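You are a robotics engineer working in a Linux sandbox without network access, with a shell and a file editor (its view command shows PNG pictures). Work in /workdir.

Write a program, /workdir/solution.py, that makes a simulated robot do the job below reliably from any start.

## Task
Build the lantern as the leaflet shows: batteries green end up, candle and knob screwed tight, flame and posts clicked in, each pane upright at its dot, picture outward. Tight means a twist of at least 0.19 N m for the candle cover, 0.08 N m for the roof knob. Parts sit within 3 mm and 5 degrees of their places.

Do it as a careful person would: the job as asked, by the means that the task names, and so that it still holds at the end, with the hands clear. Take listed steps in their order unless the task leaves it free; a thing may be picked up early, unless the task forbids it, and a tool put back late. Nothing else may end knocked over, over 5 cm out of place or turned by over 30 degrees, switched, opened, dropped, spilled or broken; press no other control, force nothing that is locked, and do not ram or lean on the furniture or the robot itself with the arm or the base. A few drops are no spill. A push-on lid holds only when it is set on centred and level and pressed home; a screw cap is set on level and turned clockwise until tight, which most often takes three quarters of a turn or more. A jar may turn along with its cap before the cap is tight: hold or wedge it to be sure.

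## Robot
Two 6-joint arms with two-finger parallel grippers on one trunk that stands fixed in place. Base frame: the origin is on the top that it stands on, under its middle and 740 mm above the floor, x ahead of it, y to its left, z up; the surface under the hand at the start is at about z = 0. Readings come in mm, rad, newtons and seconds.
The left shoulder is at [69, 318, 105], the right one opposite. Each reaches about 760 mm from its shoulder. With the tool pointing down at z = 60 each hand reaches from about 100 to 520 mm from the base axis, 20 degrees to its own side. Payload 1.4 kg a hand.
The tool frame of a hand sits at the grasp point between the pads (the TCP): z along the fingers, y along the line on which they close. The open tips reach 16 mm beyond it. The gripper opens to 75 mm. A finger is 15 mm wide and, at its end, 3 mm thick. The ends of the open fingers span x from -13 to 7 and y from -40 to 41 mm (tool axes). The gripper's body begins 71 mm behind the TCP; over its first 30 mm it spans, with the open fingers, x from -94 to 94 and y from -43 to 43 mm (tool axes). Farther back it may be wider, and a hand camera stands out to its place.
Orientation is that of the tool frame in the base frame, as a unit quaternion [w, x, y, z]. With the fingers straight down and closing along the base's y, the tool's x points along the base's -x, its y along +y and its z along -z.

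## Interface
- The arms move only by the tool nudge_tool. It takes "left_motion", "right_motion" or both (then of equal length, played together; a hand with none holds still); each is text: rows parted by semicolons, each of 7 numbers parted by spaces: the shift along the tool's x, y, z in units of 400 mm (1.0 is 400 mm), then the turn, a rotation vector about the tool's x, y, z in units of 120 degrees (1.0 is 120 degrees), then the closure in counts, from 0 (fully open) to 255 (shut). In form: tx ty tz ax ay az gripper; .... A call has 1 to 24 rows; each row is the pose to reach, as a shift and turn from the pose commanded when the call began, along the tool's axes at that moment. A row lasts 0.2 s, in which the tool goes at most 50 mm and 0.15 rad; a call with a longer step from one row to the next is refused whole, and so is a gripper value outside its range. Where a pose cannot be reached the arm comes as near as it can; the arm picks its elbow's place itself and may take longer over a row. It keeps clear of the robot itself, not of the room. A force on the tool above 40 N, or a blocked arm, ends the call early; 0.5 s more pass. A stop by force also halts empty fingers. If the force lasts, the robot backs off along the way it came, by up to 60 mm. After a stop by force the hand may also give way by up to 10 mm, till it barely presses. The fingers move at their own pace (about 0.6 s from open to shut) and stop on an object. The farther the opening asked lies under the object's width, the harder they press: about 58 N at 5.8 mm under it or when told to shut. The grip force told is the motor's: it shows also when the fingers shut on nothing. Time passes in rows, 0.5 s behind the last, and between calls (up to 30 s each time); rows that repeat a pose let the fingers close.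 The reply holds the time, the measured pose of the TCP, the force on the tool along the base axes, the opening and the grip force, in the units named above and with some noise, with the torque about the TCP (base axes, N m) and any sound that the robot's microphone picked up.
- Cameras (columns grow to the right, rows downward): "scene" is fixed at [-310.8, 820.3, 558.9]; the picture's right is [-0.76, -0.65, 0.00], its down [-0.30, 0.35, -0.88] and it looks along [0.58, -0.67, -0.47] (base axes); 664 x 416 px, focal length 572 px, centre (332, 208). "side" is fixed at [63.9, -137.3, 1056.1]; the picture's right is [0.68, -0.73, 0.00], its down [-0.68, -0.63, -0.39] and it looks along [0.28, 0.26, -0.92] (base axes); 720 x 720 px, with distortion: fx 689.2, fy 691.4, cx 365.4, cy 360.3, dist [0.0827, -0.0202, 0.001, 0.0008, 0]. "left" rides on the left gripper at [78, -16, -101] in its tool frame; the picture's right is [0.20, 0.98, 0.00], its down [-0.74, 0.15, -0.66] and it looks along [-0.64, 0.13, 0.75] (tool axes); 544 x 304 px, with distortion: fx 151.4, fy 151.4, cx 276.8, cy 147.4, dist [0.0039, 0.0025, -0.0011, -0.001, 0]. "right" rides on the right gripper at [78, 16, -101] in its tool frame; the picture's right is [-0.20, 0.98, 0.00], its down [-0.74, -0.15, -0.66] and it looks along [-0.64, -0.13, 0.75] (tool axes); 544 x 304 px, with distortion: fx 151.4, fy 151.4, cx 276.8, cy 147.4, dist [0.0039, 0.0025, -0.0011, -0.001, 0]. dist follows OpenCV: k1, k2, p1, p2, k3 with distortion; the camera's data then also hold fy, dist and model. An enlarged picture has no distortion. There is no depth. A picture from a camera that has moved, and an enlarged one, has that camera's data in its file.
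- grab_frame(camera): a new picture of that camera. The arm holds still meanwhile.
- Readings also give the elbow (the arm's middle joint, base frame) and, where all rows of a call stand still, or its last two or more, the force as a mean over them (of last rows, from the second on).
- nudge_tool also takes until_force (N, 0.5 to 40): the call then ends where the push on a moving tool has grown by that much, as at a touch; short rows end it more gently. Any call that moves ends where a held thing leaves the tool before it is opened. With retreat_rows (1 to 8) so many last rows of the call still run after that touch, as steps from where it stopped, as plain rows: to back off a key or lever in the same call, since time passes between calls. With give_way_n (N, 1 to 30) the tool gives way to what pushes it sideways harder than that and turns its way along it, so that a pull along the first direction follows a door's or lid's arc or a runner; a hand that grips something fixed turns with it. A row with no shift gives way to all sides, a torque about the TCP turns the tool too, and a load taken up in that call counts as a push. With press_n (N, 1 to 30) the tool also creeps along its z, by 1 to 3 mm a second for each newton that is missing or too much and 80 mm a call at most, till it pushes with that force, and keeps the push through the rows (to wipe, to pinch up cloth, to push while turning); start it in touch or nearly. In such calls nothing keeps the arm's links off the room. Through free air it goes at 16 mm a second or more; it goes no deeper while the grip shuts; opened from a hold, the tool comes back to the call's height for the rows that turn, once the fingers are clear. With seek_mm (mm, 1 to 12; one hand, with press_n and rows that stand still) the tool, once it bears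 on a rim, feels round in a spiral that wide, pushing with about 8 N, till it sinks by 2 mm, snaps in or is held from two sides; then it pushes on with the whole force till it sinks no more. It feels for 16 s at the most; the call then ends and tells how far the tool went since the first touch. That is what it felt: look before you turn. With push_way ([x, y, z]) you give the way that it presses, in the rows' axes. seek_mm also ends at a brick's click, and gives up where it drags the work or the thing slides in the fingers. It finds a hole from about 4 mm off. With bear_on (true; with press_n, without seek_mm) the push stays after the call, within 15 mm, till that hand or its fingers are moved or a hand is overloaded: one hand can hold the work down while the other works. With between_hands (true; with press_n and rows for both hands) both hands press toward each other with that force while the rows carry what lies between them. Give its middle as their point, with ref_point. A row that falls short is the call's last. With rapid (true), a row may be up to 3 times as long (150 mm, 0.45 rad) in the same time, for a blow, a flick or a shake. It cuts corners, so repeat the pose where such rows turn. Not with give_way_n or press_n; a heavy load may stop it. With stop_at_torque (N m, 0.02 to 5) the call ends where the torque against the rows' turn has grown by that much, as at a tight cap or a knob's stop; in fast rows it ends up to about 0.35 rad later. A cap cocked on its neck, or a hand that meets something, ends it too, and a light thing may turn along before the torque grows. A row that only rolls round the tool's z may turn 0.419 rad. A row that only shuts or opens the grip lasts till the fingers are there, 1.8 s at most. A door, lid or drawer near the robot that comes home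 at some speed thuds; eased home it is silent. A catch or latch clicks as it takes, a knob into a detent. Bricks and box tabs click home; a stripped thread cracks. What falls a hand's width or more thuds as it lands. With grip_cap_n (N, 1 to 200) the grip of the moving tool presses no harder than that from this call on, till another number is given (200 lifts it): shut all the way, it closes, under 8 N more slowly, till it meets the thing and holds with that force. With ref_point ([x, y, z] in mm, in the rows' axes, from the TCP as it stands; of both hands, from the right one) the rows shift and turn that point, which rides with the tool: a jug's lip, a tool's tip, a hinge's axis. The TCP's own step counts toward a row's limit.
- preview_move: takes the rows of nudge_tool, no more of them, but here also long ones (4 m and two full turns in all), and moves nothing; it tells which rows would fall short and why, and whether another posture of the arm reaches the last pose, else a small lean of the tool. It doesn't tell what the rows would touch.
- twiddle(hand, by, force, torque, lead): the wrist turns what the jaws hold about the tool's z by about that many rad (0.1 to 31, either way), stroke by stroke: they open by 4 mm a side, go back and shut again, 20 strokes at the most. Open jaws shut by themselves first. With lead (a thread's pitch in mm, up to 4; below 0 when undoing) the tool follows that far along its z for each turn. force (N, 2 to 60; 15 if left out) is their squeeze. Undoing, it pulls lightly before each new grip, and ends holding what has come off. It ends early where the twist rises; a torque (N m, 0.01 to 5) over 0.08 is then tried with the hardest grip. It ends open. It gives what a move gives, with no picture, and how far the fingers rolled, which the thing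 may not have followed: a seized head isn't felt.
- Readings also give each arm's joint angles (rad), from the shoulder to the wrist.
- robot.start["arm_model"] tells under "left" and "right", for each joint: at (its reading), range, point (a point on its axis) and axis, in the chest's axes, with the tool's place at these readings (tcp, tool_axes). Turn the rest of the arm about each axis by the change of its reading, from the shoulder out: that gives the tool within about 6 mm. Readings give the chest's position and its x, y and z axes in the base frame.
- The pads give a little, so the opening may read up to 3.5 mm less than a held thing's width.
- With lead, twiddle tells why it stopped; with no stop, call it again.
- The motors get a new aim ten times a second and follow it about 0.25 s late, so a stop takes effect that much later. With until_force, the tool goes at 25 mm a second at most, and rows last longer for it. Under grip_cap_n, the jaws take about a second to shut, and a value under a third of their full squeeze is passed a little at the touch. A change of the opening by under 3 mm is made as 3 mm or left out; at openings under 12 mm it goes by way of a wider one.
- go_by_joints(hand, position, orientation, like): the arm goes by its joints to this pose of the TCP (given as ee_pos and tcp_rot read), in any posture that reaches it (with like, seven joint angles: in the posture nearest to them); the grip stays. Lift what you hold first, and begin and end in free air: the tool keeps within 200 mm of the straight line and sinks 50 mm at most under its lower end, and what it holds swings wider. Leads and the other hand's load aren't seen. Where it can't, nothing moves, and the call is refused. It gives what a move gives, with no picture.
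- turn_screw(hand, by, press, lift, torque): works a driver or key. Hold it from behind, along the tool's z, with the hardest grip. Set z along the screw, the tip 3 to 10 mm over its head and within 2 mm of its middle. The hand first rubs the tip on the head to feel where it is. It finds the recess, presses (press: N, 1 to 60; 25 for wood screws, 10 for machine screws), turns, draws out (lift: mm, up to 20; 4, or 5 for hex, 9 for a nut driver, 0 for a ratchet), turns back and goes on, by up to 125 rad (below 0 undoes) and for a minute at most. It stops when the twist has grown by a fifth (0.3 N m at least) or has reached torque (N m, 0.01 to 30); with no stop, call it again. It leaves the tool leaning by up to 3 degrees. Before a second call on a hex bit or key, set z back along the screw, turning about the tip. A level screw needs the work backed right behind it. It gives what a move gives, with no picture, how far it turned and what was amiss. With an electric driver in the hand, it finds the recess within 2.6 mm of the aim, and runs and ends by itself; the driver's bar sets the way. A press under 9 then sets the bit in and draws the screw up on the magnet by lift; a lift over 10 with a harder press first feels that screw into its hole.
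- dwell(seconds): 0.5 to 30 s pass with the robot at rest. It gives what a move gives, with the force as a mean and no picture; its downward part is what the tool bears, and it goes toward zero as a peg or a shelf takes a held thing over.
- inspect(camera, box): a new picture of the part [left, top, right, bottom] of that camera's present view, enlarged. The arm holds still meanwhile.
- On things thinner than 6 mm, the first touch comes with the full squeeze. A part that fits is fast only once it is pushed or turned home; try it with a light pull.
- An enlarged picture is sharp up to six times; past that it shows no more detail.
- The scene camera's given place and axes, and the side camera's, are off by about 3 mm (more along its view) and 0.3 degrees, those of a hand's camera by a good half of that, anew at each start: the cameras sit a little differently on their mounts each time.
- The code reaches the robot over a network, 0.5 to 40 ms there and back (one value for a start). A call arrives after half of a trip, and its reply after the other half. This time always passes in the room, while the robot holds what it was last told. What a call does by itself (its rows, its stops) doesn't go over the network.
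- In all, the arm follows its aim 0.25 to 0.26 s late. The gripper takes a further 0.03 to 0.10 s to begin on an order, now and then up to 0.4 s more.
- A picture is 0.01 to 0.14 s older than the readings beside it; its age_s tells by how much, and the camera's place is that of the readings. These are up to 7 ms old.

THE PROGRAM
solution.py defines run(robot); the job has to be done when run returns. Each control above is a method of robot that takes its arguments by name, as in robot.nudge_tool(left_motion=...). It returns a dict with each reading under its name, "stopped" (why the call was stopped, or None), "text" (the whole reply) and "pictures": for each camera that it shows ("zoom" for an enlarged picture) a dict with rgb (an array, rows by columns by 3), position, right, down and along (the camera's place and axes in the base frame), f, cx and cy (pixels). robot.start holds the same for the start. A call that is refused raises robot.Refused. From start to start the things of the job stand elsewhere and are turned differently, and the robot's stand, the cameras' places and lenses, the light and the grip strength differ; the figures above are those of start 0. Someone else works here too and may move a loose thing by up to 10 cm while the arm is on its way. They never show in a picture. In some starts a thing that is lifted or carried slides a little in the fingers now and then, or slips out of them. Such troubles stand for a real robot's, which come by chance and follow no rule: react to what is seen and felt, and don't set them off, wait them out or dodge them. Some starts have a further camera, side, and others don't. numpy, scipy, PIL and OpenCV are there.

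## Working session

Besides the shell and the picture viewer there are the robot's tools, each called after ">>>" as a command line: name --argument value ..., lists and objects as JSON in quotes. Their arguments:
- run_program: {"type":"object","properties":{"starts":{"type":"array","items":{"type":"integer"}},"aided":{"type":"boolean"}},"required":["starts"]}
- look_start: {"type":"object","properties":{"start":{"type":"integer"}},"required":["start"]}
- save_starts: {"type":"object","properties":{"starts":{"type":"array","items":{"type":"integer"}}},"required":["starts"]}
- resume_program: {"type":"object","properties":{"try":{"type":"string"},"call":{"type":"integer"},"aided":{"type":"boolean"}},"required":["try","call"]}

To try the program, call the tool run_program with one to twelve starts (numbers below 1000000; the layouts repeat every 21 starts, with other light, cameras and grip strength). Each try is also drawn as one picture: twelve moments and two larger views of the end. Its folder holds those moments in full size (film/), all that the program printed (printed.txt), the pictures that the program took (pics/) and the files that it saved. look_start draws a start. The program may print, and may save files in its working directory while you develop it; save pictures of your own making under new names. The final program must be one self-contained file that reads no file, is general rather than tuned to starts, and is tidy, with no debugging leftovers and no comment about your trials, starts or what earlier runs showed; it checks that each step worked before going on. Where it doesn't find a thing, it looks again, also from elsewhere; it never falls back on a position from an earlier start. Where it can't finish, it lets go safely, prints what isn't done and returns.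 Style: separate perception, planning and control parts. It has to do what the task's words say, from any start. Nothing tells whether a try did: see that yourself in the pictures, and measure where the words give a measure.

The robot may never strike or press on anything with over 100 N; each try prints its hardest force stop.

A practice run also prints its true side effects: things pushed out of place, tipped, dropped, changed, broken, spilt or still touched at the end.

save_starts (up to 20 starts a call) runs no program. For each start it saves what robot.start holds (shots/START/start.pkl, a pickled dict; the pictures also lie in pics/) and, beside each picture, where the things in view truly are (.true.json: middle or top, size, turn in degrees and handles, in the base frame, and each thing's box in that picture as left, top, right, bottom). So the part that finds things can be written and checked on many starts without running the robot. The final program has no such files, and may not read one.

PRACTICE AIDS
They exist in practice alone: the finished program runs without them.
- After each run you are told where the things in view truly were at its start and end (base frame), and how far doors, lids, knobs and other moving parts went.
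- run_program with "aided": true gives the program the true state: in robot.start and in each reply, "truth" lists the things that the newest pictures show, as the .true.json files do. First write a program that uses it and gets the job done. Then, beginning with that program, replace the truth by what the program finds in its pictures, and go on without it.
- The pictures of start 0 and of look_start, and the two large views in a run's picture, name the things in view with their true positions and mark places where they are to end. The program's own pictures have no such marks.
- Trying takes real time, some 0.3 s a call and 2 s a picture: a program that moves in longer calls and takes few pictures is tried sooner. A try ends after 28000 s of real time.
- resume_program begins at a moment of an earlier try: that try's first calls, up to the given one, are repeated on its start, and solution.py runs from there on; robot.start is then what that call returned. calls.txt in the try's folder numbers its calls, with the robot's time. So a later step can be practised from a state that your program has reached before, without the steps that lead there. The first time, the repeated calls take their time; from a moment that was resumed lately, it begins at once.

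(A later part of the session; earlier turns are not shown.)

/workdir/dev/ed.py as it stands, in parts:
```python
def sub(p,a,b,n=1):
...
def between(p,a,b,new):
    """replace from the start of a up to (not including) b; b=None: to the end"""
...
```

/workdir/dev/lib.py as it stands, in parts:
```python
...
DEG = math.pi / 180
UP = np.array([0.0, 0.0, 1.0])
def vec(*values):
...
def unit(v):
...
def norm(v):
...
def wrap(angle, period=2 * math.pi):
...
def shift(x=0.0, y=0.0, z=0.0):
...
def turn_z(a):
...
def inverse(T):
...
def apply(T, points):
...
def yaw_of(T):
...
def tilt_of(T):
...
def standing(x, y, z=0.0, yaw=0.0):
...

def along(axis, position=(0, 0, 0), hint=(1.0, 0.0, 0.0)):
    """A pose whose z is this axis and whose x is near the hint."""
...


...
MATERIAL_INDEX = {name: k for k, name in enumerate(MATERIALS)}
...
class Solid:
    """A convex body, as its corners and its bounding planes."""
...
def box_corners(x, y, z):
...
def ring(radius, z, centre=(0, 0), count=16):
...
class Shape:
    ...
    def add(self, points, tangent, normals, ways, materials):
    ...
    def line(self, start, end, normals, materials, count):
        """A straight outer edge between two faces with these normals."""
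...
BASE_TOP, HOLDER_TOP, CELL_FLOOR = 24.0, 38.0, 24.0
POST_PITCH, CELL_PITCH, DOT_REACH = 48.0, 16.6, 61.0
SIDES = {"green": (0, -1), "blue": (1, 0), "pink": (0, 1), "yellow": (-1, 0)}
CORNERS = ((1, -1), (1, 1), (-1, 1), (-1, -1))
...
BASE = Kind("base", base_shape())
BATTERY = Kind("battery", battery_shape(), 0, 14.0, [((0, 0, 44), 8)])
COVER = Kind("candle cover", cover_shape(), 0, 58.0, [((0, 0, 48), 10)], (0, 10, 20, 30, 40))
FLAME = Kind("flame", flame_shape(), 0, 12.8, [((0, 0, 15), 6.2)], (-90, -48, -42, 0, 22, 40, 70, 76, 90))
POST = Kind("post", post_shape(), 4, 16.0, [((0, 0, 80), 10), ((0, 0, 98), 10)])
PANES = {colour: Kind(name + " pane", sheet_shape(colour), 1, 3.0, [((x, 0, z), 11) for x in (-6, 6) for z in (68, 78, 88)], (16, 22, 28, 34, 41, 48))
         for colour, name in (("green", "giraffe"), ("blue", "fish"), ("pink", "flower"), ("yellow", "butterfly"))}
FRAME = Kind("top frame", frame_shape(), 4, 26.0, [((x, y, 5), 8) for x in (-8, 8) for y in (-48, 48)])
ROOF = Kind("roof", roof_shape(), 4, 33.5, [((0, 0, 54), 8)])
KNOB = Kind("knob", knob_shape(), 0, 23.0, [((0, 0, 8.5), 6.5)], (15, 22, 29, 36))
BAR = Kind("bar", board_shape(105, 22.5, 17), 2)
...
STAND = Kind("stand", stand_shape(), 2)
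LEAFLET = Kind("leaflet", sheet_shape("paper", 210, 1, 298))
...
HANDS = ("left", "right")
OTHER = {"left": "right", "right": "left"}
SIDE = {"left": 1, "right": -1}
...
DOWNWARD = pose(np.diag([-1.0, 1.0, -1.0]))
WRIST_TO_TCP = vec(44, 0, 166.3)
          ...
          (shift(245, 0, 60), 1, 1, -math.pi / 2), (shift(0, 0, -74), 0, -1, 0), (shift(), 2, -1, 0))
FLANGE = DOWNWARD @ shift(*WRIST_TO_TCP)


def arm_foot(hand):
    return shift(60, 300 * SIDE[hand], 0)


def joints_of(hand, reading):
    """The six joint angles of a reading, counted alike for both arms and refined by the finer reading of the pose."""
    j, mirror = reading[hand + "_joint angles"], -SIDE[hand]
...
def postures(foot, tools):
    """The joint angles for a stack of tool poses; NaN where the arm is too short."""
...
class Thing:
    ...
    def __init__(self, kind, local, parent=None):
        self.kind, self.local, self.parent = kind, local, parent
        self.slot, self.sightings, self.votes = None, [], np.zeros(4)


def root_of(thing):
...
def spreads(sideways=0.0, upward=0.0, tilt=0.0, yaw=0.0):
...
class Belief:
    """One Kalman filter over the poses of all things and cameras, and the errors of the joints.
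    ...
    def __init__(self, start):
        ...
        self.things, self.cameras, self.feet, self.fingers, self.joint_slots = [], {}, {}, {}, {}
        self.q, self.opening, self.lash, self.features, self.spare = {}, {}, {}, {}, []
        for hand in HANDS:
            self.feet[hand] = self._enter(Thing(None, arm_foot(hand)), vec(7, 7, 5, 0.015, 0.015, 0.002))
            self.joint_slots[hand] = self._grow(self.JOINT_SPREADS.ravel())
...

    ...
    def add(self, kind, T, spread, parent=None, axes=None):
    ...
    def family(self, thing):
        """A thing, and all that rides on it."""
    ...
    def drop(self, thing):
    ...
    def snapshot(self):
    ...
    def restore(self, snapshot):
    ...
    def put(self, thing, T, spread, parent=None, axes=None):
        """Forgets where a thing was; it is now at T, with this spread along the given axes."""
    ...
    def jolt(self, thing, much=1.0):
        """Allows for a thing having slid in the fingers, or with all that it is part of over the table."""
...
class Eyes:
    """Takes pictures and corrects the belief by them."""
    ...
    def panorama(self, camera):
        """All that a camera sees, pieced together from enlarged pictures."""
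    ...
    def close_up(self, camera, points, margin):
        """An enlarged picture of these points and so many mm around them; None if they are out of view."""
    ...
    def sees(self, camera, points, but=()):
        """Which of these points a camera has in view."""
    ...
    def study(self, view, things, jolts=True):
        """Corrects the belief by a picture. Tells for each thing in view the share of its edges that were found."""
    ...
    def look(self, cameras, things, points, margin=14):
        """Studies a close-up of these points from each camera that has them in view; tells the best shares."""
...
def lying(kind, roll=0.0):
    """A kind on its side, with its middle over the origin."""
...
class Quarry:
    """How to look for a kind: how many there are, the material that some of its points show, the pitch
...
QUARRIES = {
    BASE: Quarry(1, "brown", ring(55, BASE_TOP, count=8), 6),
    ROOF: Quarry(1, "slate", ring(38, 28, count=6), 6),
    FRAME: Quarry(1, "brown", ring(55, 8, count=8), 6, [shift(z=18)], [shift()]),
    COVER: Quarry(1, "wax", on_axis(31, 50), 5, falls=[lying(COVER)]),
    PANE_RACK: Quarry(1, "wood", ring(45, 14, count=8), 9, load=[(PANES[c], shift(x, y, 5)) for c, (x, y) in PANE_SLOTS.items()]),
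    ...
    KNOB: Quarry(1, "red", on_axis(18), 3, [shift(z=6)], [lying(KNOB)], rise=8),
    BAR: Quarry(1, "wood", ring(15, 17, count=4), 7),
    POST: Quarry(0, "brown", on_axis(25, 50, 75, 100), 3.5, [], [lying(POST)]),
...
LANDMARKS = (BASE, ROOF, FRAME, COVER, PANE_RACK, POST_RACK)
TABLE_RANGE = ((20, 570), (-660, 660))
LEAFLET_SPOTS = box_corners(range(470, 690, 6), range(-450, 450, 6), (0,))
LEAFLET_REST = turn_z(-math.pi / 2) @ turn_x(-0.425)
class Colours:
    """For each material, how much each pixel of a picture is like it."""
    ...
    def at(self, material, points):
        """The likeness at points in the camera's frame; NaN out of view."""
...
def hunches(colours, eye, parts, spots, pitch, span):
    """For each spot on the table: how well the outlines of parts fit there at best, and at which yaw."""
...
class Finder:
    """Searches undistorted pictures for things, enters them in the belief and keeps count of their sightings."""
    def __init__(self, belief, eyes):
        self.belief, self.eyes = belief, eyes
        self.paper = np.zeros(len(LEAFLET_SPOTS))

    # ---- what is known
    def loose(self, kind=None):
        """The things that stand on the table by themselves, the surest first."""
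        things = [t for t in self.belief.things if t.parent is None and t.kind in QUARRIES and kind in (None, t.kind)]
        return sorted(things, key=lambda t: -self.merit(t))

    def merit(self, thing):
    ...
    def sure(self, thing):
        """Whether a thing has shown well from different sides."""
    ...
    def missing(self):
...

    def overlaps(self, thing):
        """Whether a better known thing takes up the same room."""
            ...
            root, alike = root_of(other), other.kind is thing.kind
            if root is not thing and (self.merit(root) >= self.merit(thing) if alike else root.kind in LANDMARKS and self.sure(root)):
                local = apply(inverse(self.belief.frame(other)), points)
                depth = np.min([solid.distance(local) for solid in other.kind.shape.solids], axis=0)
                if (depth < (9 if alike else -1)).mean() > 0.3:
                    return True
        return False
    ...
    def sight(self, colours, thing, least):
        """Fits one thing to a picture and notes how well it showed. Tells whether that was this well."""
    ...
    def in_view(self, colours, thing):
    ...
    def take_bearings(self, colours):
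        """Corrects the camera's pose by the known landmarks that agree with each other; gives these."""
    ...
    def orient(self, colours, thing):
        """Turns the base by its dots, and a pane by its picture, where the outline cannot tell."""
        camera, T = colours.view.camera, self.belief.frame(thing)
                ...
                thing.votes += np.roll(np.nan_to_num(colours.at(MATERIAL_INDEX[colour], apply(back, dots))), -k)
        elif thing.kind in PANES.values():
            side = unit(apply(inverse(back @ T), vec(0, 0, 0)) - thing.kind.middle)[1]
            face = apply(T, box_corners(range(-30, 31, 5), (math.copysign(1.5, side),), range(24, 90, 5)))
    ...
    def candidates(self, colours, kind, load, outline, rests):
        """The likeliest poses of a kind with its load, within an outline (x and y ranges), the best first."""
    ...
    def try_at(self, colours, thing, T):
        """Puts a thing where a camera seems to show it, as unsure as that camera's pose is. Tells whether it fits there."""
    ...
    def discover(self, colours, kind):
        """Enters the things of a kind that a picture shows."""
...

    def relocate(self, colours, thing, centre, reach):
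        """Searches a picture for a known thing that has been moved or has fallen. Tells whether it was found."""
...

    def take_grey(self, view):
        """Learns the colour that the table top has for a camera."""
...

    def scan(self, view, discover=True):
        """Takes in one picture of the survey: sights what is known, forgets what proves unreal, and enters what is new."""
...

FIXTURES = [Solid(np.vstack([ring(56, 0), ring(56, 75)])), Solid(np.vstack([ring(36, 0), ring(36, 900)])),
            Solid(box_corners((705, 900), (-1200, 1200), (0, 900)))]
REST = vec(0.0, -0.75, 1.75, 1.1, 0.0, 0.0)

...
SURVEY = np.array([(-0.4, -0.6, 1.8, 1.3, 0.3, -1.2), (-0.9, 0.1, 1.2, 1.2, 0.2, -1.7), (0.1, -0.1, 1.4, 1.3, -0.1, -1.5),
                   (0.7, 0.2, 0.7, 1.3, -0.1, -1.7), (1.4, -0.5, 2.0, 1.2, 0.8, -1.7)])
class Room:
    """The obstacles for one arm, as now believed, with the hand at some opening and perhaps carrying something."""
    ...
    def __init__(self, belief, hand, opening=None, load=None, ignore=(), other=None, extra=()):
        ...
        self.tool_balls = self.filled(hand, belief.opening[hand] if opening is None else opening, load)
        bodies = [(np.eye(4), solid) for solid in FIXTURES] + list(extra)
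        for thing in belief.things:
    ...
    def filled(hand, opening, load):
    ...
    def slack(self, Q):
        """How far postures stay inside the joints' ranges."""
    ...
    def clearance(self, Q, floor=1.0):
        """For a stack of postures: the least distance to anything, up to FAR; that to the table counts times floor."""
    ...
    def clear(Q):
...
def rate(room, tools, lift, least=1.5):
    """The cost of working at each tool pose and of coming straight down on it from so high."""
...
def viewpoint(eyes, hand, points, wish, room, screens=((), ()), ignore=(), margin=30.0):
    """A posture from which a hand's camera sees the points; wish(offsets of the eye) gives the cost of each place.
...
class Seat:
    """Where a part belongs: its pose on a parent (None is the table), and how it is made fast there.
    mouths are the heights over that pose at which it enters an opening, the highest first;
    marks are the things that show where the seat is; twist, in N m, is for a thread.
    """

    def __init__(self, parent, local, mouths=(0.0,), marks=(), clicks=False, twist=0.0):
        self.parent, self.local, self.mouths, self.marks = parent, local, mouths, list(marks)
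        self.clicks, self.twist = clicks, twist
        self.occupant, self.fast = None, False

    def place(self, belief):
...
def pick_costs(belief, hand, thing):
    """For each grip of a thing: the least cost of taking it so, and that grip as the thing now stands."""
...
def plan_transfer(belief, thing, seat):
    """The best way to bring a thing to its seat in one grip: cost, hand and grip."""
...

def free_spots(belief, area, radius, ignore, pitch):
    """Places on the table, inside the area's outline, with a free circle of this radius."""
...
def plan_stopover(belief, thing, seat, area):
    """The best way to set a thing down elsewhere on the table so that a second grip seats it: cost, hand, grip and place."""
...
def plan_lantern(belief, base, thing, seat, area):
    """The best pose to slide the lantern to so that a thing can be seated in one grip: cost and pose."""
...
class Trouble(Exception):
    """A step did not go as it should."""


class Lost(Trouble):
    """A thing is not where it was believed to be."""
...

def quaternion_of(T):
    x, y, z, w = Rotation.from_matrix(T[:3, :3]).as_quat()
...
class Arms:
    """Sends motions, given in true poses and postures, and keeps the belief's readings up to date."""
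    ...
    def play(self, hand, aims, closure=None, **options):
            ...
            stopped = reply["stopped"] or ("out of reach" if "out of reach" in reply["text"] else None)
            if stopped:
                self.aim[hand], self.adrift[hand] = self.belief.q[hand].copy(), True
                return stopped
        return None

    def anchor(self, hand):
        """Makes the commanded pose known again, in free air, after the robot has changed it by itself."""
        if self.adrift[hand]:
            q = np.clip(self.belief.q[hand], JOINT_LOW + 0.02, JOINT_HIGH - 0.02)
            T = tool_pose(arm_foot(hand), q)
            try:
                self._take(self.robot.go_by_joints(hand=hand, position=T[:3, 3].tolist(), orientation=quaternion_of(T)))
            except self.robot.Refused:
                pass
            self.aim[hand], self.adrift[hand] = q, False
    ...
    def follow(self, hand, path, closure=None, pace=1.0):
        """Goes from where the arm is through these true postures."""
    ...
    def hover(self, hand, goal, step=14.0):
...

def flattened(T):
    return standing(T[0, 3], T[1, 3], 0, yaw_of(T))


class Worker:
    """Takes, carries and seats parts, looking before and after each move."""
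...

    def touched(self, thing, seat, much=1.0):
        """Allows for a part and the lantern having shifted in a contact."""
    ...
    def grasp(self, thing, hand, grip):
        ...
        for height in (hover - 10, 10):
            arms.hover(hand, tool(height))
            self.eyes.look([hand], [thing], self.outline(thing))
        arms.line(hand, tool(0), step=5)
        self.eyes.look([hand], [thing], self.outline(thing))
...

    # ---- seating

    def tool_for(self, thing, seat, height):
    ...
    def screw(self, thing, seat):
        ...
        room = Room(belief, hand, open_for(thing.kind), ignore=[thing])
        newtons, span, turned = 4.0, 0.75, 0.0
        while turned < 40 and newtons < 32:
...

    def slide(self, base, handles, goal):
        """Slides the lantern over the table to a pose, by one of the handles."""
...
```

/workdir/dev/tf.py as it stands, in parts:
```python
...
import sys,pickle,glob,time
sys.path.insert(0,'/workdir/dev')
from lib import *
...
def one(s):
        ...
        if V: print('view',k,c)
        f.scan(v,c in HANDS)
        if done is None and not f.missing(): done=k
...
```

View /workdir/view/m.jpg

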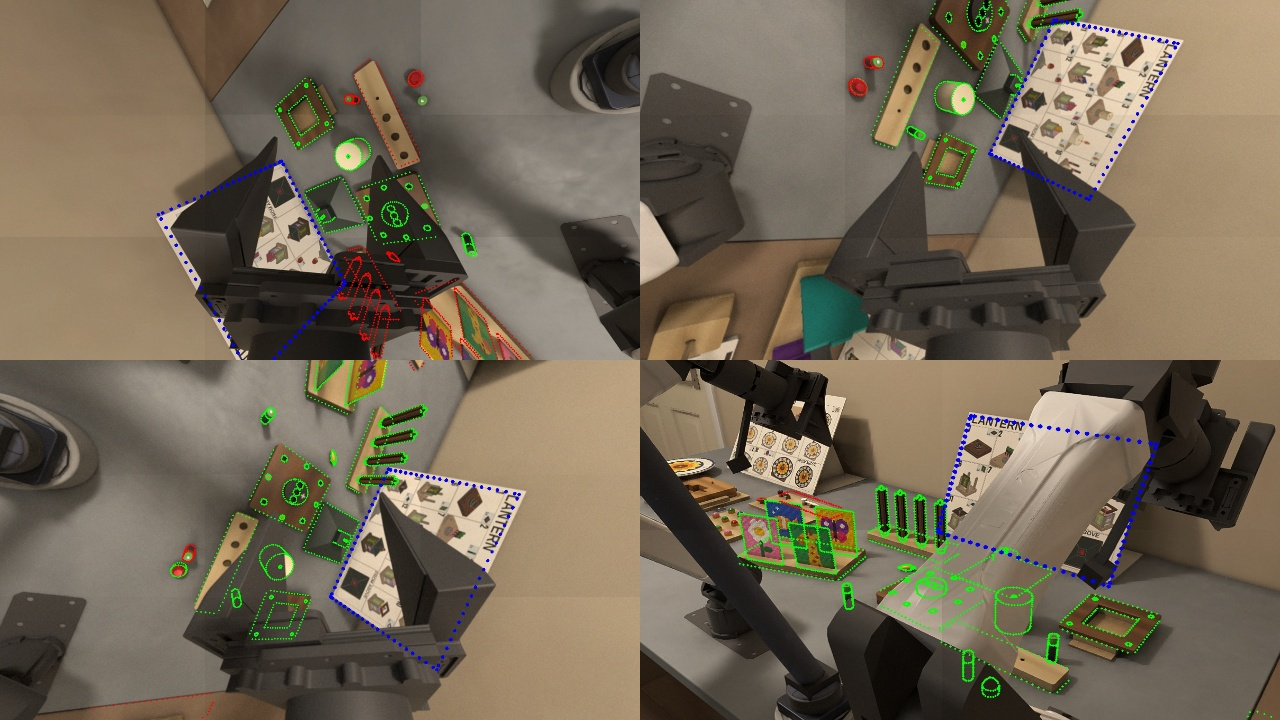

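```bash
cd /workdir && cat > /tmp/e1.py <<'E'
import sys;sys.path.insert(0,'/workdir/dev')
from ed import *
# ---- belief
sub('src/f_belief.py','''        self.slot, self.sightings, self.votes = None, [], np.zeros(4)
''','''        self.slot, self.sightings, self.votes, self.lost = None, [], np.zeros(4), False
''')
sub('src/f_belief.py','''        self.q, self.opening, self.lash, self.features, self.spare = {}, {}, {}, {}, []
''','''        self.q, self.opening, self.lash, self.features, self.spare = {}, {}, {}, {}, []
        self.fixtures = FIXTURES + UNSEEN
''')
sub('src/i_plan.py','''FIXTURES = [Solid(np.vstack([ring(56, 0), ring(56, 75)])), Solid(np.vstack([ring(36, 0), ring(36, 900)])),
            Solid(box_corners((705, 900), (-1200, 1200), (0, 900)))]
''','')
sub('src/i_plan.py','for solid in FIXTURES]','for solid in belief.fixtures]')
sub('src/d_robot.py','''FLANGE = DOWNWARD @ shift(*WRIST_TO_TCP)
''','''FLANGE = DOWNWARD @ shift(*WRIST_TO_TCP)

# The robot's mast and mounting plates, and the wall; and the room that is kept out of until the table has been seen.
FIXTURES = [Solid(np.vstack([ring(56, 0), ring(56, 75)])), Solid(np.vstack([ring(36, 0), ring(36, 900)])),
            Solid(box_corners((10, 112), (200, 400), (0, 4))), Solid(box_corners((10, 112), (-400, -200), (0, 4))),
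            Solid(box_corners((705, 900), (-1200, 1200), (0, 900)))]
UNSEEN = [Solid(box_corners((130, 900), (-1200, 1200), (0, 165))),
          Solid(np.vstack([box_corners((515, 900), (-1200, 1200), (0,)), box_corners((650, 900), (-1200, 1200), (300,))]))]
''')
# ---- finder
sub('src/h_find.py','TABLE_RANGE = ((20, 570), (-660, 660))','TABLE_RANGE = ((20, 550), (-660, 660))')
sub('src/h_find.py','BAR: Quarry(1,','BAR: Quarry(0,')
sub('src/h_find.py','''        self.paper = np.zeros(len(LEAFLET_SPOTS))
''','''        self.paper, self.covered = np.zeros(len(LEAFLET_SPOTS)), np.zeros(len(TABLE_SPOTS))
        self.settled = False
''')
sub('src/h_find.py','''LEAFLET_SPOTS =''','''TABLE_SPOTS = box_corners(range(60, 540, 30), range(-630, 631, 30), (10,))
LEAFLET_SPOTS =''')
sub('src/h_find.py','''t.parent is None and t.kind in QUARRIES and kind in (None, t.kind)]''','''t.parent is None and t.kind in QUARRIES and kind in (None, t.kind) and not t.lost]''')
sub('src/h_find.py','''            if root is not thing and (self''','''            if root is not thing and not root.lost and root.parent is None and (self''')
sub('src/h_find.py','''        elif thing.kind in PANES.values():
            side''','''        elif thing.kind is FRAME:
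            for k in (0, 1):
                ledges = apply(T @ turn_z(k * math.pi / 2), box_corners(range(-24, 25, 12), (-70, 70), (-14,)))
                thing.votes[k] += np.nansum(colours.at(MATERIAL_INDEX["wood"], apply(back, ledges[self.eyes.sees(camera, ledges)])))
        elif thing.kind in PANES.values():
            side''')
sub('src/h_find.py','''Turns the base by its dots, and a pane by its picture, where''','''Turns the base by its dots, the frame by its stand and a pane by its picture, where''')
between('src/h_find.py','    def relocate(self','    def take_grey','''    def relocate(self, colours, thing, reach):
        """Searches a picture for a lost thing, this far round its last place."""
        belief, quarry, last = self.belief, QUARRIES[thing.kind], self.belief.frame(thing)
        load = [(t.kind, inverse(last) @ belief.frame(t)) for t in belief.family(thing)[1:]]
        outline = [(max(c - reach, low - 80), min(c + reach, high + 80)) for c, (low, high) in zip(last[:2, 3], TABLE_RANGE)]
        for T in self.candidates(colours, thing.kind, load, outline, quarry.rests + quarry.falls):
            for k in range(4 if thing.kind is BASE else 1):
                before = belief.snapshot()
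                thing.sightings, thing.votes = [], np.zeros(4)
                if self.try_at(colours, thing, T @ turn_z(k * math.pi / 2)):
                    thing.lost = False
                    return
                belief.restore(before)

''')
between('src/h_find.py','    def scan(self',None,'''    def scan(self, view, reach=0.0):
        """Takes in one picture: sights what is known, gives up what does not show, and searches for what is wanted."""
        if not self.settled:
            self.take_grey(view)
        colours, eye = Colours(view), self.eyes.eye(view.camera)
        done = self.take_bearings(colours)
        for group in (LANDMARKS, [kind for kind in QUARRIES if kind not in LANDMARKS]):
            for thing in self.loose():
                if thing.kind in group and thing not in done and self.in_view(colours, thing):
                    unreal = not self.sight(colours, thing, 0.5) and self.merit(thing) < 0.08
                    if self.settled:
                        thing.lost = unreal and thing.kind is not BAR
                    elif unreal or self.overlaps(thing):
                        self.belief.drop(thing)
            for kind in group:
                if not self.settled and (kind in self.missing() or kind is BAR):
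                    self.discover(colours, kind)
        for thing in self.belief.things:
            if thing.lost and reach:
                self.relocate(colours, thing, reach)
        if not self.settled:
            self.paper += hunches(colours, eye, [(LEAFLET, LEAFLET_REST)], LEAFLET_SPOTS, 14, 0)[0]
        self.covered += self.eyes.sees(view.camera, TABLE_SPOTS) * np.minimum(450 / np.linalg.norm(TABLE_SPOTS - eye[:3, 3], axis=1), 1) ** 2

    def rest(self, thing):
        """Takes in that a small thing rests on the table, on a bar or in one, whichever is nearest."""
        belief, T = self.belief, self.belief.frame(thing)
        middle = apply(T, thing.kind.middle)
        on_bar = any(BAR.shape.solids[0].distance(apply(inverse(belief.frame(bar)), middle * (1, 1, 0) + UP * 8)) < 0 for bar in self.loose(BAR))
        if thing.kind is KNOB and tilt_of(T) < 0.5:
            belief.put(thing, standing(*T[:2, 3], 17 * on_bar), spreads(2.5, 0.4, 0.004, 0.01))
        elif thing.kind is FLAME and tilt_of(T) > 0.7 and not on_bar:
            belief.put(thing, standing(*middle[:2], 0, math.atan2(T[1, 2], T[0, 2])) @ lying(FLAME), spreads(2, 0.4, 0.04, 0.06), axes=shift(*middle))
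        elif thing.kind is FRAME and T[2, 3] > 9:
            stands = [t for t in belief.things if t.kind is STAND] or [belief.add(STAND, shift(), spreads())]
            belief.put(stands[0], flattened(T), spreads(1, 0.1, 0.002, 0.01))

    def settle(self):
        """Ends the survey: keeps the best of each kind, and sets up the obstacles round the kit."""
        belief = self.belief
        for kind, quarry in QUARRIES.items():
            for k, thing in enumerate(self.loose(kind)):
                if self.merit(thing) < 0.3 or self.overlaps(thing, 0.04) if kind is BAR else k >= quarry.count:
                    belief.drop(thing)
        for thing in self.loose():
            self.rest(thing)
        ys = np.concatenate([apply(belief.frame(t), t.kind.corners)[:, 1] for t in self.loose() if t.kind is not BAR])
        low, high = ys.min(), ys.max()
        among = (LEAFLET_SPOTS[:, 1] > low) & (LEAFLET_SPOTS[:, 1] < high)
        sheet = apply(shift(*LEAFLET_SPOTS[np.argmax(self.paper * among)]) @ LEAFLET_REST, LEAFLET.corners * (1.04, 1, 1.02))
        belief.fixtures = FIXTURES + [Solid(np.vstack([sheet - (10, 0, 0), sheet * (0, 1, 1) + (720, 0, 0)]))]
        for edge, way in ((low, -1), (high, 1)):
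            belief.fixtures += [Solid(box_corners((130, 720), (edge + way * gap, way * 1500), (0, top))) for gap, top in ((45, 45), (140, 230))]
        self.settled = True
''')
sub('src/h_find.py','    def overlaps(self, thing):','    def overlaps(self, thing, share=0.3):')
sub('src/h_find.py','.mean() > 0.3:\n                    return True','.mean() > share:\n                    return True')
sub('src/k_skills.py','''def flattened(T):
    return standing(T[0, 3], T[1, 3], 0, yaw_of(T))


''','')
sub('src/a_geometry.py','''def along(axis''','''def flattened(T):
    return standing(T[0, 3], T[1, 3], 0, yaw_of(T))


def along(axis''')
# ---- arms
sub('src/j_control.py','''def quaternion_of''','''class Dropped(Lost):
    """A thing has slipped out of the fingers."""


def quaternion_of''')
sub('src/j_control.py','''            if stopped:
                self.aim[hand], self.adrift[hand] = self.belief.q[hand].copy(), True
                return stopped
        return None
''','''            if stopped:
                self.aim[hand], self.adrift[hand] = self.belief.q[hand].copy(), True
            self.feel_loads()
            if stopped:
                return stopped
        return None

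    def feel_loads(self):
        """Makes sure that the fingers still stand on what they are believed to hold."""
        for hand in HANDS:
            held = self.belief.held(hand)
            if held and self.closure[hand] == 255 and self.belief.opening[hand] < max(held.kind.width - 7, 0.25):
                raise Dropped(held)
''')
# ---- skills
sub('src/k_skills.py','''            arms.hover(hand, tool(height))
            self.eyes.look([hand], [thing], self.outline(thing))
''','''            arms.hover(hand, tool(height))
            self.check([hand], thing)
''')
sub('src/i_plan.py','''marks=(), clicks=False, twist=0.0):''','''marks=(), clicks=False, twist=0.0, pitch=0.0):''')
sub('src/i_plan.py','''        self.clicks, self.twist = clicks, twist
''','''        self.clicks, self.twist, self.pitch = clicks, twist, pitch
''')
sub('src/i_plan.py','twist, in N m, is for a thread.','twist, in N m, and pitch are for a thread.')
between('src/k_skills.py','        newtons, span, turned = 4.0','    def slide(self','''        firm = max(45 * seat.twist - 2, 4.0)
        newtons, turned, height = 4.0, 0.0, self.offset(thing, seat)[1]
        while turned < 30 + 75 / seat.pitch and newtons < firm + 13:
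            centre, free = belief.frame(thing)[:3, 3], (height - 1.5) / seat.pitch * 2 * math.pi
            span = 0.25 if newtons >= firm > 4 else 0.5 if free < 3 else min(free / 3, 4.2)
            tools = self.arc(hand, centre, -span - 0.01, room)
            stroke = 0.1 * len(tools)
            turned += stroke + 0.1
            if len(tools) >= 2:
                before, along = inverse(belief.frame(base)) @ belief.frame(thing), 0.3 * stroke * (stroke < 0.8)
                self.swing(hand, tools, centre, newtons)
                felt = self.arms.reply[hand + "_ft_torque"][2]
                belief.put(base, belief.frame(base) @ turn_z(-along), spreads(1.5, 0.1, 0.002, max(along, 0.05)))
                self.touched(thing, seat)
                self.confirm([OTHER[hand], hand], thing, seat)
                gained = stroke + wrap(yaw_of(before) - yaw_of(inverse(belief.frame(base)) @ belief.frame(thing)) - stroke)
                height = self.offset(thing, seat)[1]
                trace("screw", (stroke, gained, felt, height))
                if gained < 0.3 * stroke:
                    if newtons >= firm and (felt >= seat.twist or newtons > firm + 3):
                        return height < 2
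                    newtons = max(newtons + 4, firm)
                elif height < 1.1 or gained < 0.7 * stroke:
                    newtons = max(newtons, firm)
            if stroke < span - 0.1:
                self.regrip(thing, seat, room)
        return False

''')
E
python3 /tmp/e1.py
cat > src/l_scout.py <<'E'


# ============================================================================
# Control: taking the cameras round the table
# ============================================================================

class Scout:
    """Moves the hands' cameras until all things have been found."""

    def __init__(self, belief, eyes, arms):
        self.belief, self.eyes, self.arms = belief, eyes, arms
        self.finder = Finder(belief, eyes)
        self.fixed = [camera for camera in eyes.lenses if camera not in HANDS]
        self.visits = []

    def study_fingers(self, hand):
        points = apply(self.belief.frame(hand), box_corners((-20, 7), (-55, 55), (-30, 16)))
        self.eyes.study(self.eyes.close_up(hand, points, 5), self.belief.fingers[hand].values(), jolts=False)

    def survey(self):
        """Finds the whole kit."""
        belief, arms, finder = self.belief, self.arms, self.finder
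        for hand in HANDS:
            arms.anchor(hand)
            arms.follow(hand, [belief.posture(hand) - vec(0, 0.5, 0, 0, 0, 0), REST], closure=0)
        for hand in HANDS:
            for k, posture in enumerate(SURVEY):
                arms.go(hand, posture * vec(SIDE[hand], 1, 1, 1, SIDE[hand], SIDE[hand]), margin=36)
                finder.scan(self.eyes.panorama(hand))
                if k < 3:
                    self.study_fingers(hand)
            arms.go(hand, REST)
        for camera in self.fixed:
            finder.scan(self.eyes.panorama(camera))
        tried = []
        while finder.missing() and len(tried) < 24:
            doubtful = [t for kind in finder.missing() for t in finder.loose(kind) if not finder.sure(t) and tried.count(t) < 3]
            tried.append(doubtful[0] if doubtful else None)
            self.peek(apply(belief.frame(tried[-1]), tried[-1].kind.middle) if doubtful else self.least_seen())
        if finder.missing():
            raise Trouble("not found: " + ", ".join(kind.name for kind in finder.missing()))
        finder.settle()

    def least_seen(self, centre=None, reach=160.0):
        """The spot that the cameras have seen least of, near a centre or near any known thing."""
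        centres = [self.belief.frame(t)[:3, 3] for t in self.finder.loose() if t.kind is not BAR] if centre is None else [centre]
        beyond = np.maximum(cdist(TABLE_SPOTS, centres or [np.zeros(3)]).min(1) - reach, 0)
        best = np.argmin(self.finder.covered + beyond / 120)
        self.finder.covered += 0.5 * (np.linalg.norm(TABLE_SPOTS - TABLE_SPOTS[best], axis=1) < 70)
        return TABLE_SPOTS[best]

    def peek(self, point, reach=0.0):
        """Scans the table round a point, from a side that has not been tried."""
        belief = self.belief
        earlier = unit(np.reshape([eye for spot, eye in self.visits if norm(spot - point) < 80], (-1, 3)) - point)

        def wish(offsets):
            distance, ways = np.linalg.norm(offsets, axis=1), unit(offsets)
            again = np.maximum((ways @ earlier.T).max(1, initial=0) - 0.8, 0)
            return ((distance - 280) / 90) ** 2 + (np.maximum(0.72 - ways[:, 2], 0) / 0.15) ** 2 + 25 * again

        near = "left" if point[1] > 0 else "right"
        for hand in sorted(HANDS, key=lambda h: (belief.held(h) is not None, h != near)):
            ignore = [t for t in belief.things if root_of(t).lost or norm(apply(belief.frame(t), t.kind.middle) - point) < 30]
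            goal = viewpoint(self.eyes, hand, [point], wish, Room(belief, hand, other=REST), ignore=ignore, margin=40)
            if goal is not None:
                self.arms.go(OTHER[hand], REST)
                self.arms.go(hand, goal, margin=36)
                self.visits.append((point, self.eyes.eye(hand)[:3, 3]))
                return self.finder.scan(self.eyes.panorama(hand), reach)

    def recover(self, thing):
        """Finds again a thing on the table that has been moved or has fallen."""
        belief, finder = self.belief, self.finder
        last = belief.frame(thing)[:3, 3] * (1, 1, 0) + 10 * UP
        thing.lost, finder.covered[:], self.visits = True, 0, []
        for attempt in range(16):
            reach = 135 if attempt < 2 else 260 if attempt < 6 else 900
            if not thing.lost:
                self.peek(apply(belief.frame(thing), thing.kind.middle), reach)
            elif attempt in (2, 6):
                for hand in HANDS:
                    self.arms.go(hand, REST)
                for camera in self.fixed:
                    finder.scan(self.eyes.panorama(camera), reach)
            else:
                self.peek(self.least_seen(last, reach / 2) if attempt else last, reach)
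            if not thing.lost and finder.sure(thing):
                return finder.rest(thing)
        raise Trouble(f"the {thing.kind.name} is not to be found")
E
cat > src/m_job.py <<'E'


# ============================================================================
# The job
# ============================================================================

def leaflet_steps(base):
    """The steps in the leaflet's order: name, kind and seat. A seat is made once the earlier ones are filled."""
    for name, x in (("middle", 0), ("second", -1), ("third", 1)):
        yield f"{name} battery", BATTERY, Seat(base, shift(x * CELL_PITCH, 0, CELL_FLOOR), (14,), [base])
    cover = Seat(base, shift(0, 0, BASE_TOP), (51, 14), [base], twist=0.38, pitch=3.0)
    yield "candle cover", COVER, cover
    yield "flame", FLAME, Seat(cover.occupant, shift(0, 0, 55), (7,), [cover.occupant, base], clicks=True)
    marks = [base]
    for k, (x, y) in enumerate(CORNERS):
        seat = Seat(base, shift(x * POST_PITCH, y * POST_PITCH, BASE_TOP), (12,), [base], clicks=True)
        yield f"post {k + 1}", POST, seat
        marks.append(seat.occupant)
    for k, colour in enumerate(SIDES):
        yield PANES[colour].name, PANES[colour], Seat(base, turn_z(k * math.pi / 2) @ shift(0, -POST_PITCH, BASE_TOP), (110,), marks)
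    frame = Seat(base, shift(0, 0, 134), (7,), marks)
    yield "top frame", FRAME, frame
    roof = Seat(frame.occupant, shift(0, 0, 1.5), (6.5,), [frame.occupant, base])
    yield "roof", ROOF, roof
    yield "roof knob", KNOB, Seat(roof.occupant, shift(0, 0, 60), (9.7,), [roof.occupant], twist=0.14, pitch=0.85)


class Job:
    """Works through the leaflet, one checked step after the other."""

    def __init__(self, robot):
        self.belief = Belief(robot.start)
        self.eyes, self.arms = Eyes(robot, self.belief), Arms(robot, self.belief)
        self.worker, self.scout = Worker(self.belief, self.eyes, self.arms), Scout(self.belief, self.eyes, self.arms)
        self.base, self.area, self.doing = None, None, "finding the parts"

    def build(self):
        self.prepare()
        for self.doing, kind, seat in leaflet_steps(self.base):
            self.complete(kind, seat)
        self.doing = None

    def prepare(self):
        self.scout.survey()
        finder = self.scout.finder
        self.base = finder.loose(BASE)[0]
        spots = np.array([self.belief.frame(t)[:3, 3] * (1, 1, 0) for t in self.belief.things if t.kind is not BAR])
        self.area = Solid(np.vstack([spots - 9 * UP, spots + 9 * UP]))
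        trace("found", [(t.kind.name, self.belief.frame(t)[:3, 3].round().tolist(), round(finder.merit(t), 1)) for t in finder.loose()])

    def in_hand(self):
        return self.belief.held("left") or self.belief.held("right")

    def complete(self, kind, seat):
        """Keeps at one step until its part sits right."""
        troubles = []
        for _ in range(14):
            try:
                if troubles and not troubles[-1].mended:
                    self.mend(troubles[-1], seat)
                if seat.occupant and seat.fast and self.worker.seated(seat):
                    trace("DONE", self.doing, self.worker.offset(seat.occupant, seat))
                    return self.belief.put(seat.occupant, seat.place(self.belief), spreads(0.25, 0.25, 0.004, 0.004), seat.parent)
                self.advance(kind, seat, len(troubles))
            except Trouble as trouble:
                trace("TROUBLE", self.doing, repr(trouble))
                troubles.append(trouble)
                if len(troubles) > 7:
                    raise
        raise Trouble(f"the {kind.name} does not come to sit right")

    def advance(self, kind, seat, troubles):
        """Makes the next move toward filling a seat."""
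        belief, worker = self.belief, self.worker
        if self.in_hand():
            return worker.insert(self.in_hand(), seat)
        if seat.occupant:
            thing, seat.fast = seat.occupant, False
            cost, hand, grip = plan_regrip(belief, thing)
            trace("again", kind.name, cost, worker.offset(thing, seat))
            if not np.isfinite(cost):
                raise Trouble(f"no grip on the {kind.name}")
            if worker.entered(seat):
                return worker.refit(thing, seat, hand, grip)
            seat.occupant = None
            return worker.pick(thing, hand, grip)
        things = [t for t in belief.things if t.kind is kind and root_of(t) is not self.base]
        (cost, hand, grip), thing = min(((plan_transfer(belief, t, seat), t) for t in things), key=lambda plan: plan[0][0])
        trace("plan", kind.name, round(cost, 2), hand, round(math.acos(-grip[2, 2]) / DEG), grip[:3, 3])
        if cost > 2.5:
            handles = [t for t in belief.family(self.base) if t.kind is POST] or [t for t in belief.family(self.base) if t.kind is COVER]
            slide = plan_lantern(belief, self.base, thing, seat, self.area) if handles else (np.inf,)
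            stop = plan_stopover(belief, thing, seat, self.area) if kind is not POST and kind not in PANES.values() else (np.inf,)
            trace("detour", round(slide[0], 2), round(stop[0], 2))
            if slide[0] < min(cost, stop[0] + 1):
                return worker.slide(self.base, handles, slide[1])
            if stop[0] + 1 < cost:
                worker.pick(thing, *stop[1:3])
                return worker.set_down(thing, stop[3])
        if not np.isfinite(cost):
            raise Trouble(f"no way to bring the {kind.name} to its seat")
        worker.pick(thing, hand, grip)

    def mend(self, trouble, seat):
        """Gets the hands clear after a trouble, and finds again what was lost in it."""
        belief, worker, thing = self.belief, self.worker, getattr(trouble, "thing", None)
        if isinstance(trouble, Dropped) and thing.parent in HANDS:
            belief.put(thing, flattened(belief.frame(thing)), spreads(30, 0.2, 0.01, 1))
        for hand in HANDS:
            worker.withdraw(hand)
        if thing and root_of(thing).parent in HANDS:
            worker.find_in_hand(thing)
        elif thing and root_of(thing) is self.base and thing is not self.base:
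            self.scout.recover(self.base)
        elif thing:
            self.scout.recover(root_of(thing))
        trouble.mended = True

    def leave(self):
        """Puts down whatever is held and takes both hands clear."""
        for hand in HANDS:
            for move in (self.worker.withdraw, self.worker.unload, lambda h: self.arms.go(h, REST)):
                try:
                    move(hand)
                except Trouble:
                    pass


def run(robot):
    job = Job(robot)
    try:
        job.build()
    except (Trouble, robot.Refused) as trouble:
        print(f"Not done: {job.doing} and the steps after it ({trouble}).")
    else:
        print("The lantern is built.")
    job.leave()
E
cat > /tmp/e2.py <<'E'
import sys;sys.path.insert(0,'/workdir/dev')
from ed import *
sub('src/j_control.py','''    """A step did not go as it should."""
''','''    """A step did not go as it should."""

    mended = False
''')
sub('src/i_plan.py','''def free_spots(''','''def plan_regrip(belief, thing):
    """The best way to take hold of a thing where it is: cost, hand and grip."""
    plans = [(cost.min(), hand, grips[cost.argmin()]) for hand in HANDS for cost, grips in [pick_costs(belief, hand, thing)]]
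    return min(plans, key=lambda plan: plan[0])


def free_spots(''')
sub('src/k_skills.py','''    def touched(self''','''    def seated(self, seat):
        aside, height = self.offset(seat.occupant, seat)
        return aside < 2 and abs(height) < 1.5 and tilt_of(self.belief.frame(seat.occupant)) < 3.5 * DEG

    def entered(self, seat):
        aside, height = self.offset(seat.occupant, seat)
        return aside < 2.5 and height < seat.mouths[-1] - 1.5 and tilt_of(self.belief.frame(seat.occupant)) < 8 * DEG

    def touched(self''')
sub('src/k_skills.py','''    # ---- seating
''','''    def withdraw(self, hand):
        """Lifts a hand straight up, with its fingers open if they hold nothing, until it is clear of things."""
        belief, arms = self.belief, self.arms
        if not belief.held(hand) and arms.closure[hand] == 255:
            arms.set_opening(hand, belief.opening[hand] + 14)
        room, tool = Room(belief, hand), belief.frame(hand)
        Q = postures(room.foot, np.array([shift(0, 0, z) @ tool for z in range(0, 160, 10)]))
        Q = Q[:max(np.argmin(np.append(room.slack(Q) > 0.0, False)), 1)]
        gaps = room.clearance(np.nan_to_num(Q), 0.5)
        rise = 10 * np.argmax(np.minimum(gaps, 20))
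        if rise:
            arms.line(hand, shift(0, 0, rise) @ tool, step=8)

    def find_in_hand(self, thing):
        """Looks how a thing has slid in the fingers."""
        for much in (1.0, 2.0):
            self.belief.jolt(thing, much)
            if self.eyes.look([thing.parent], [thing], self.outline(thing), 25).get(thing, 0) >= Eyes.ENOUGH:
                return
        raise Lost(thing)

    def unload(self, hand):
        """Lays what a hand holds on a free spot of the table."""
        belief, thing = self.belief, self.belief.held(hand)
        if thing is None:
            return
        T = belief.frame(thing)
        spots = free_spots(belief, Solid(box_corners((150, 450), (-450, 450), (-9, 9))), thing.kind.radius + 25, [thing], 40)
        places = shift(0, 0, 0.3 - apply(T, thing.kind.points)[:, 2].min()) @ shift(-T[0, 3], -T[1, 3]) @ T
        places = np.array([standing(x, y, 0, yaw) @ places for x, y, _ in spots for yaw in np.arange(6) * math.pi / 3]).reshape(-1, 4, 4)
        cost = rate(Room(belief, hand, ignore=[thing], other=REST), places @ inverse(thing.local), 40, least=-1)
        if not np.isfinite(cost).any():
            raise Trouble(f"no place for the {thing.kind.name}")
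        self.set_down(thing, places[cost.argmin()])

    # ---- seating
''')
E
python3 /tmp/e2.py; cat > dev/build.sh <<'E'
#!/bin/bash
cd /workdir; cat src/*.py > dev/lib.py
E
bash dev/build.sh; sed -i 's/f.scan(v,c in HANDS)/f.scan(v)/' dev/tf.py; python3 -c "import sys;sys.path.insert(0,'dev');import lib"; grep -n "w [0-9.]* 5[0-9]" runs/02[01]*/log.txt | awk '{for(i=1;i<=NF;i++) if($i=="w") print $(i+1)}' | sort -n | uniq -c | head -30
```

```text
     57 11.0
      7 12.5
      1 12.6
      1 12.8
     19 13.0
      2 13.1
    120 15.2
      3 56.6
      4 56.8
     12 56.9
     15 57.0
```

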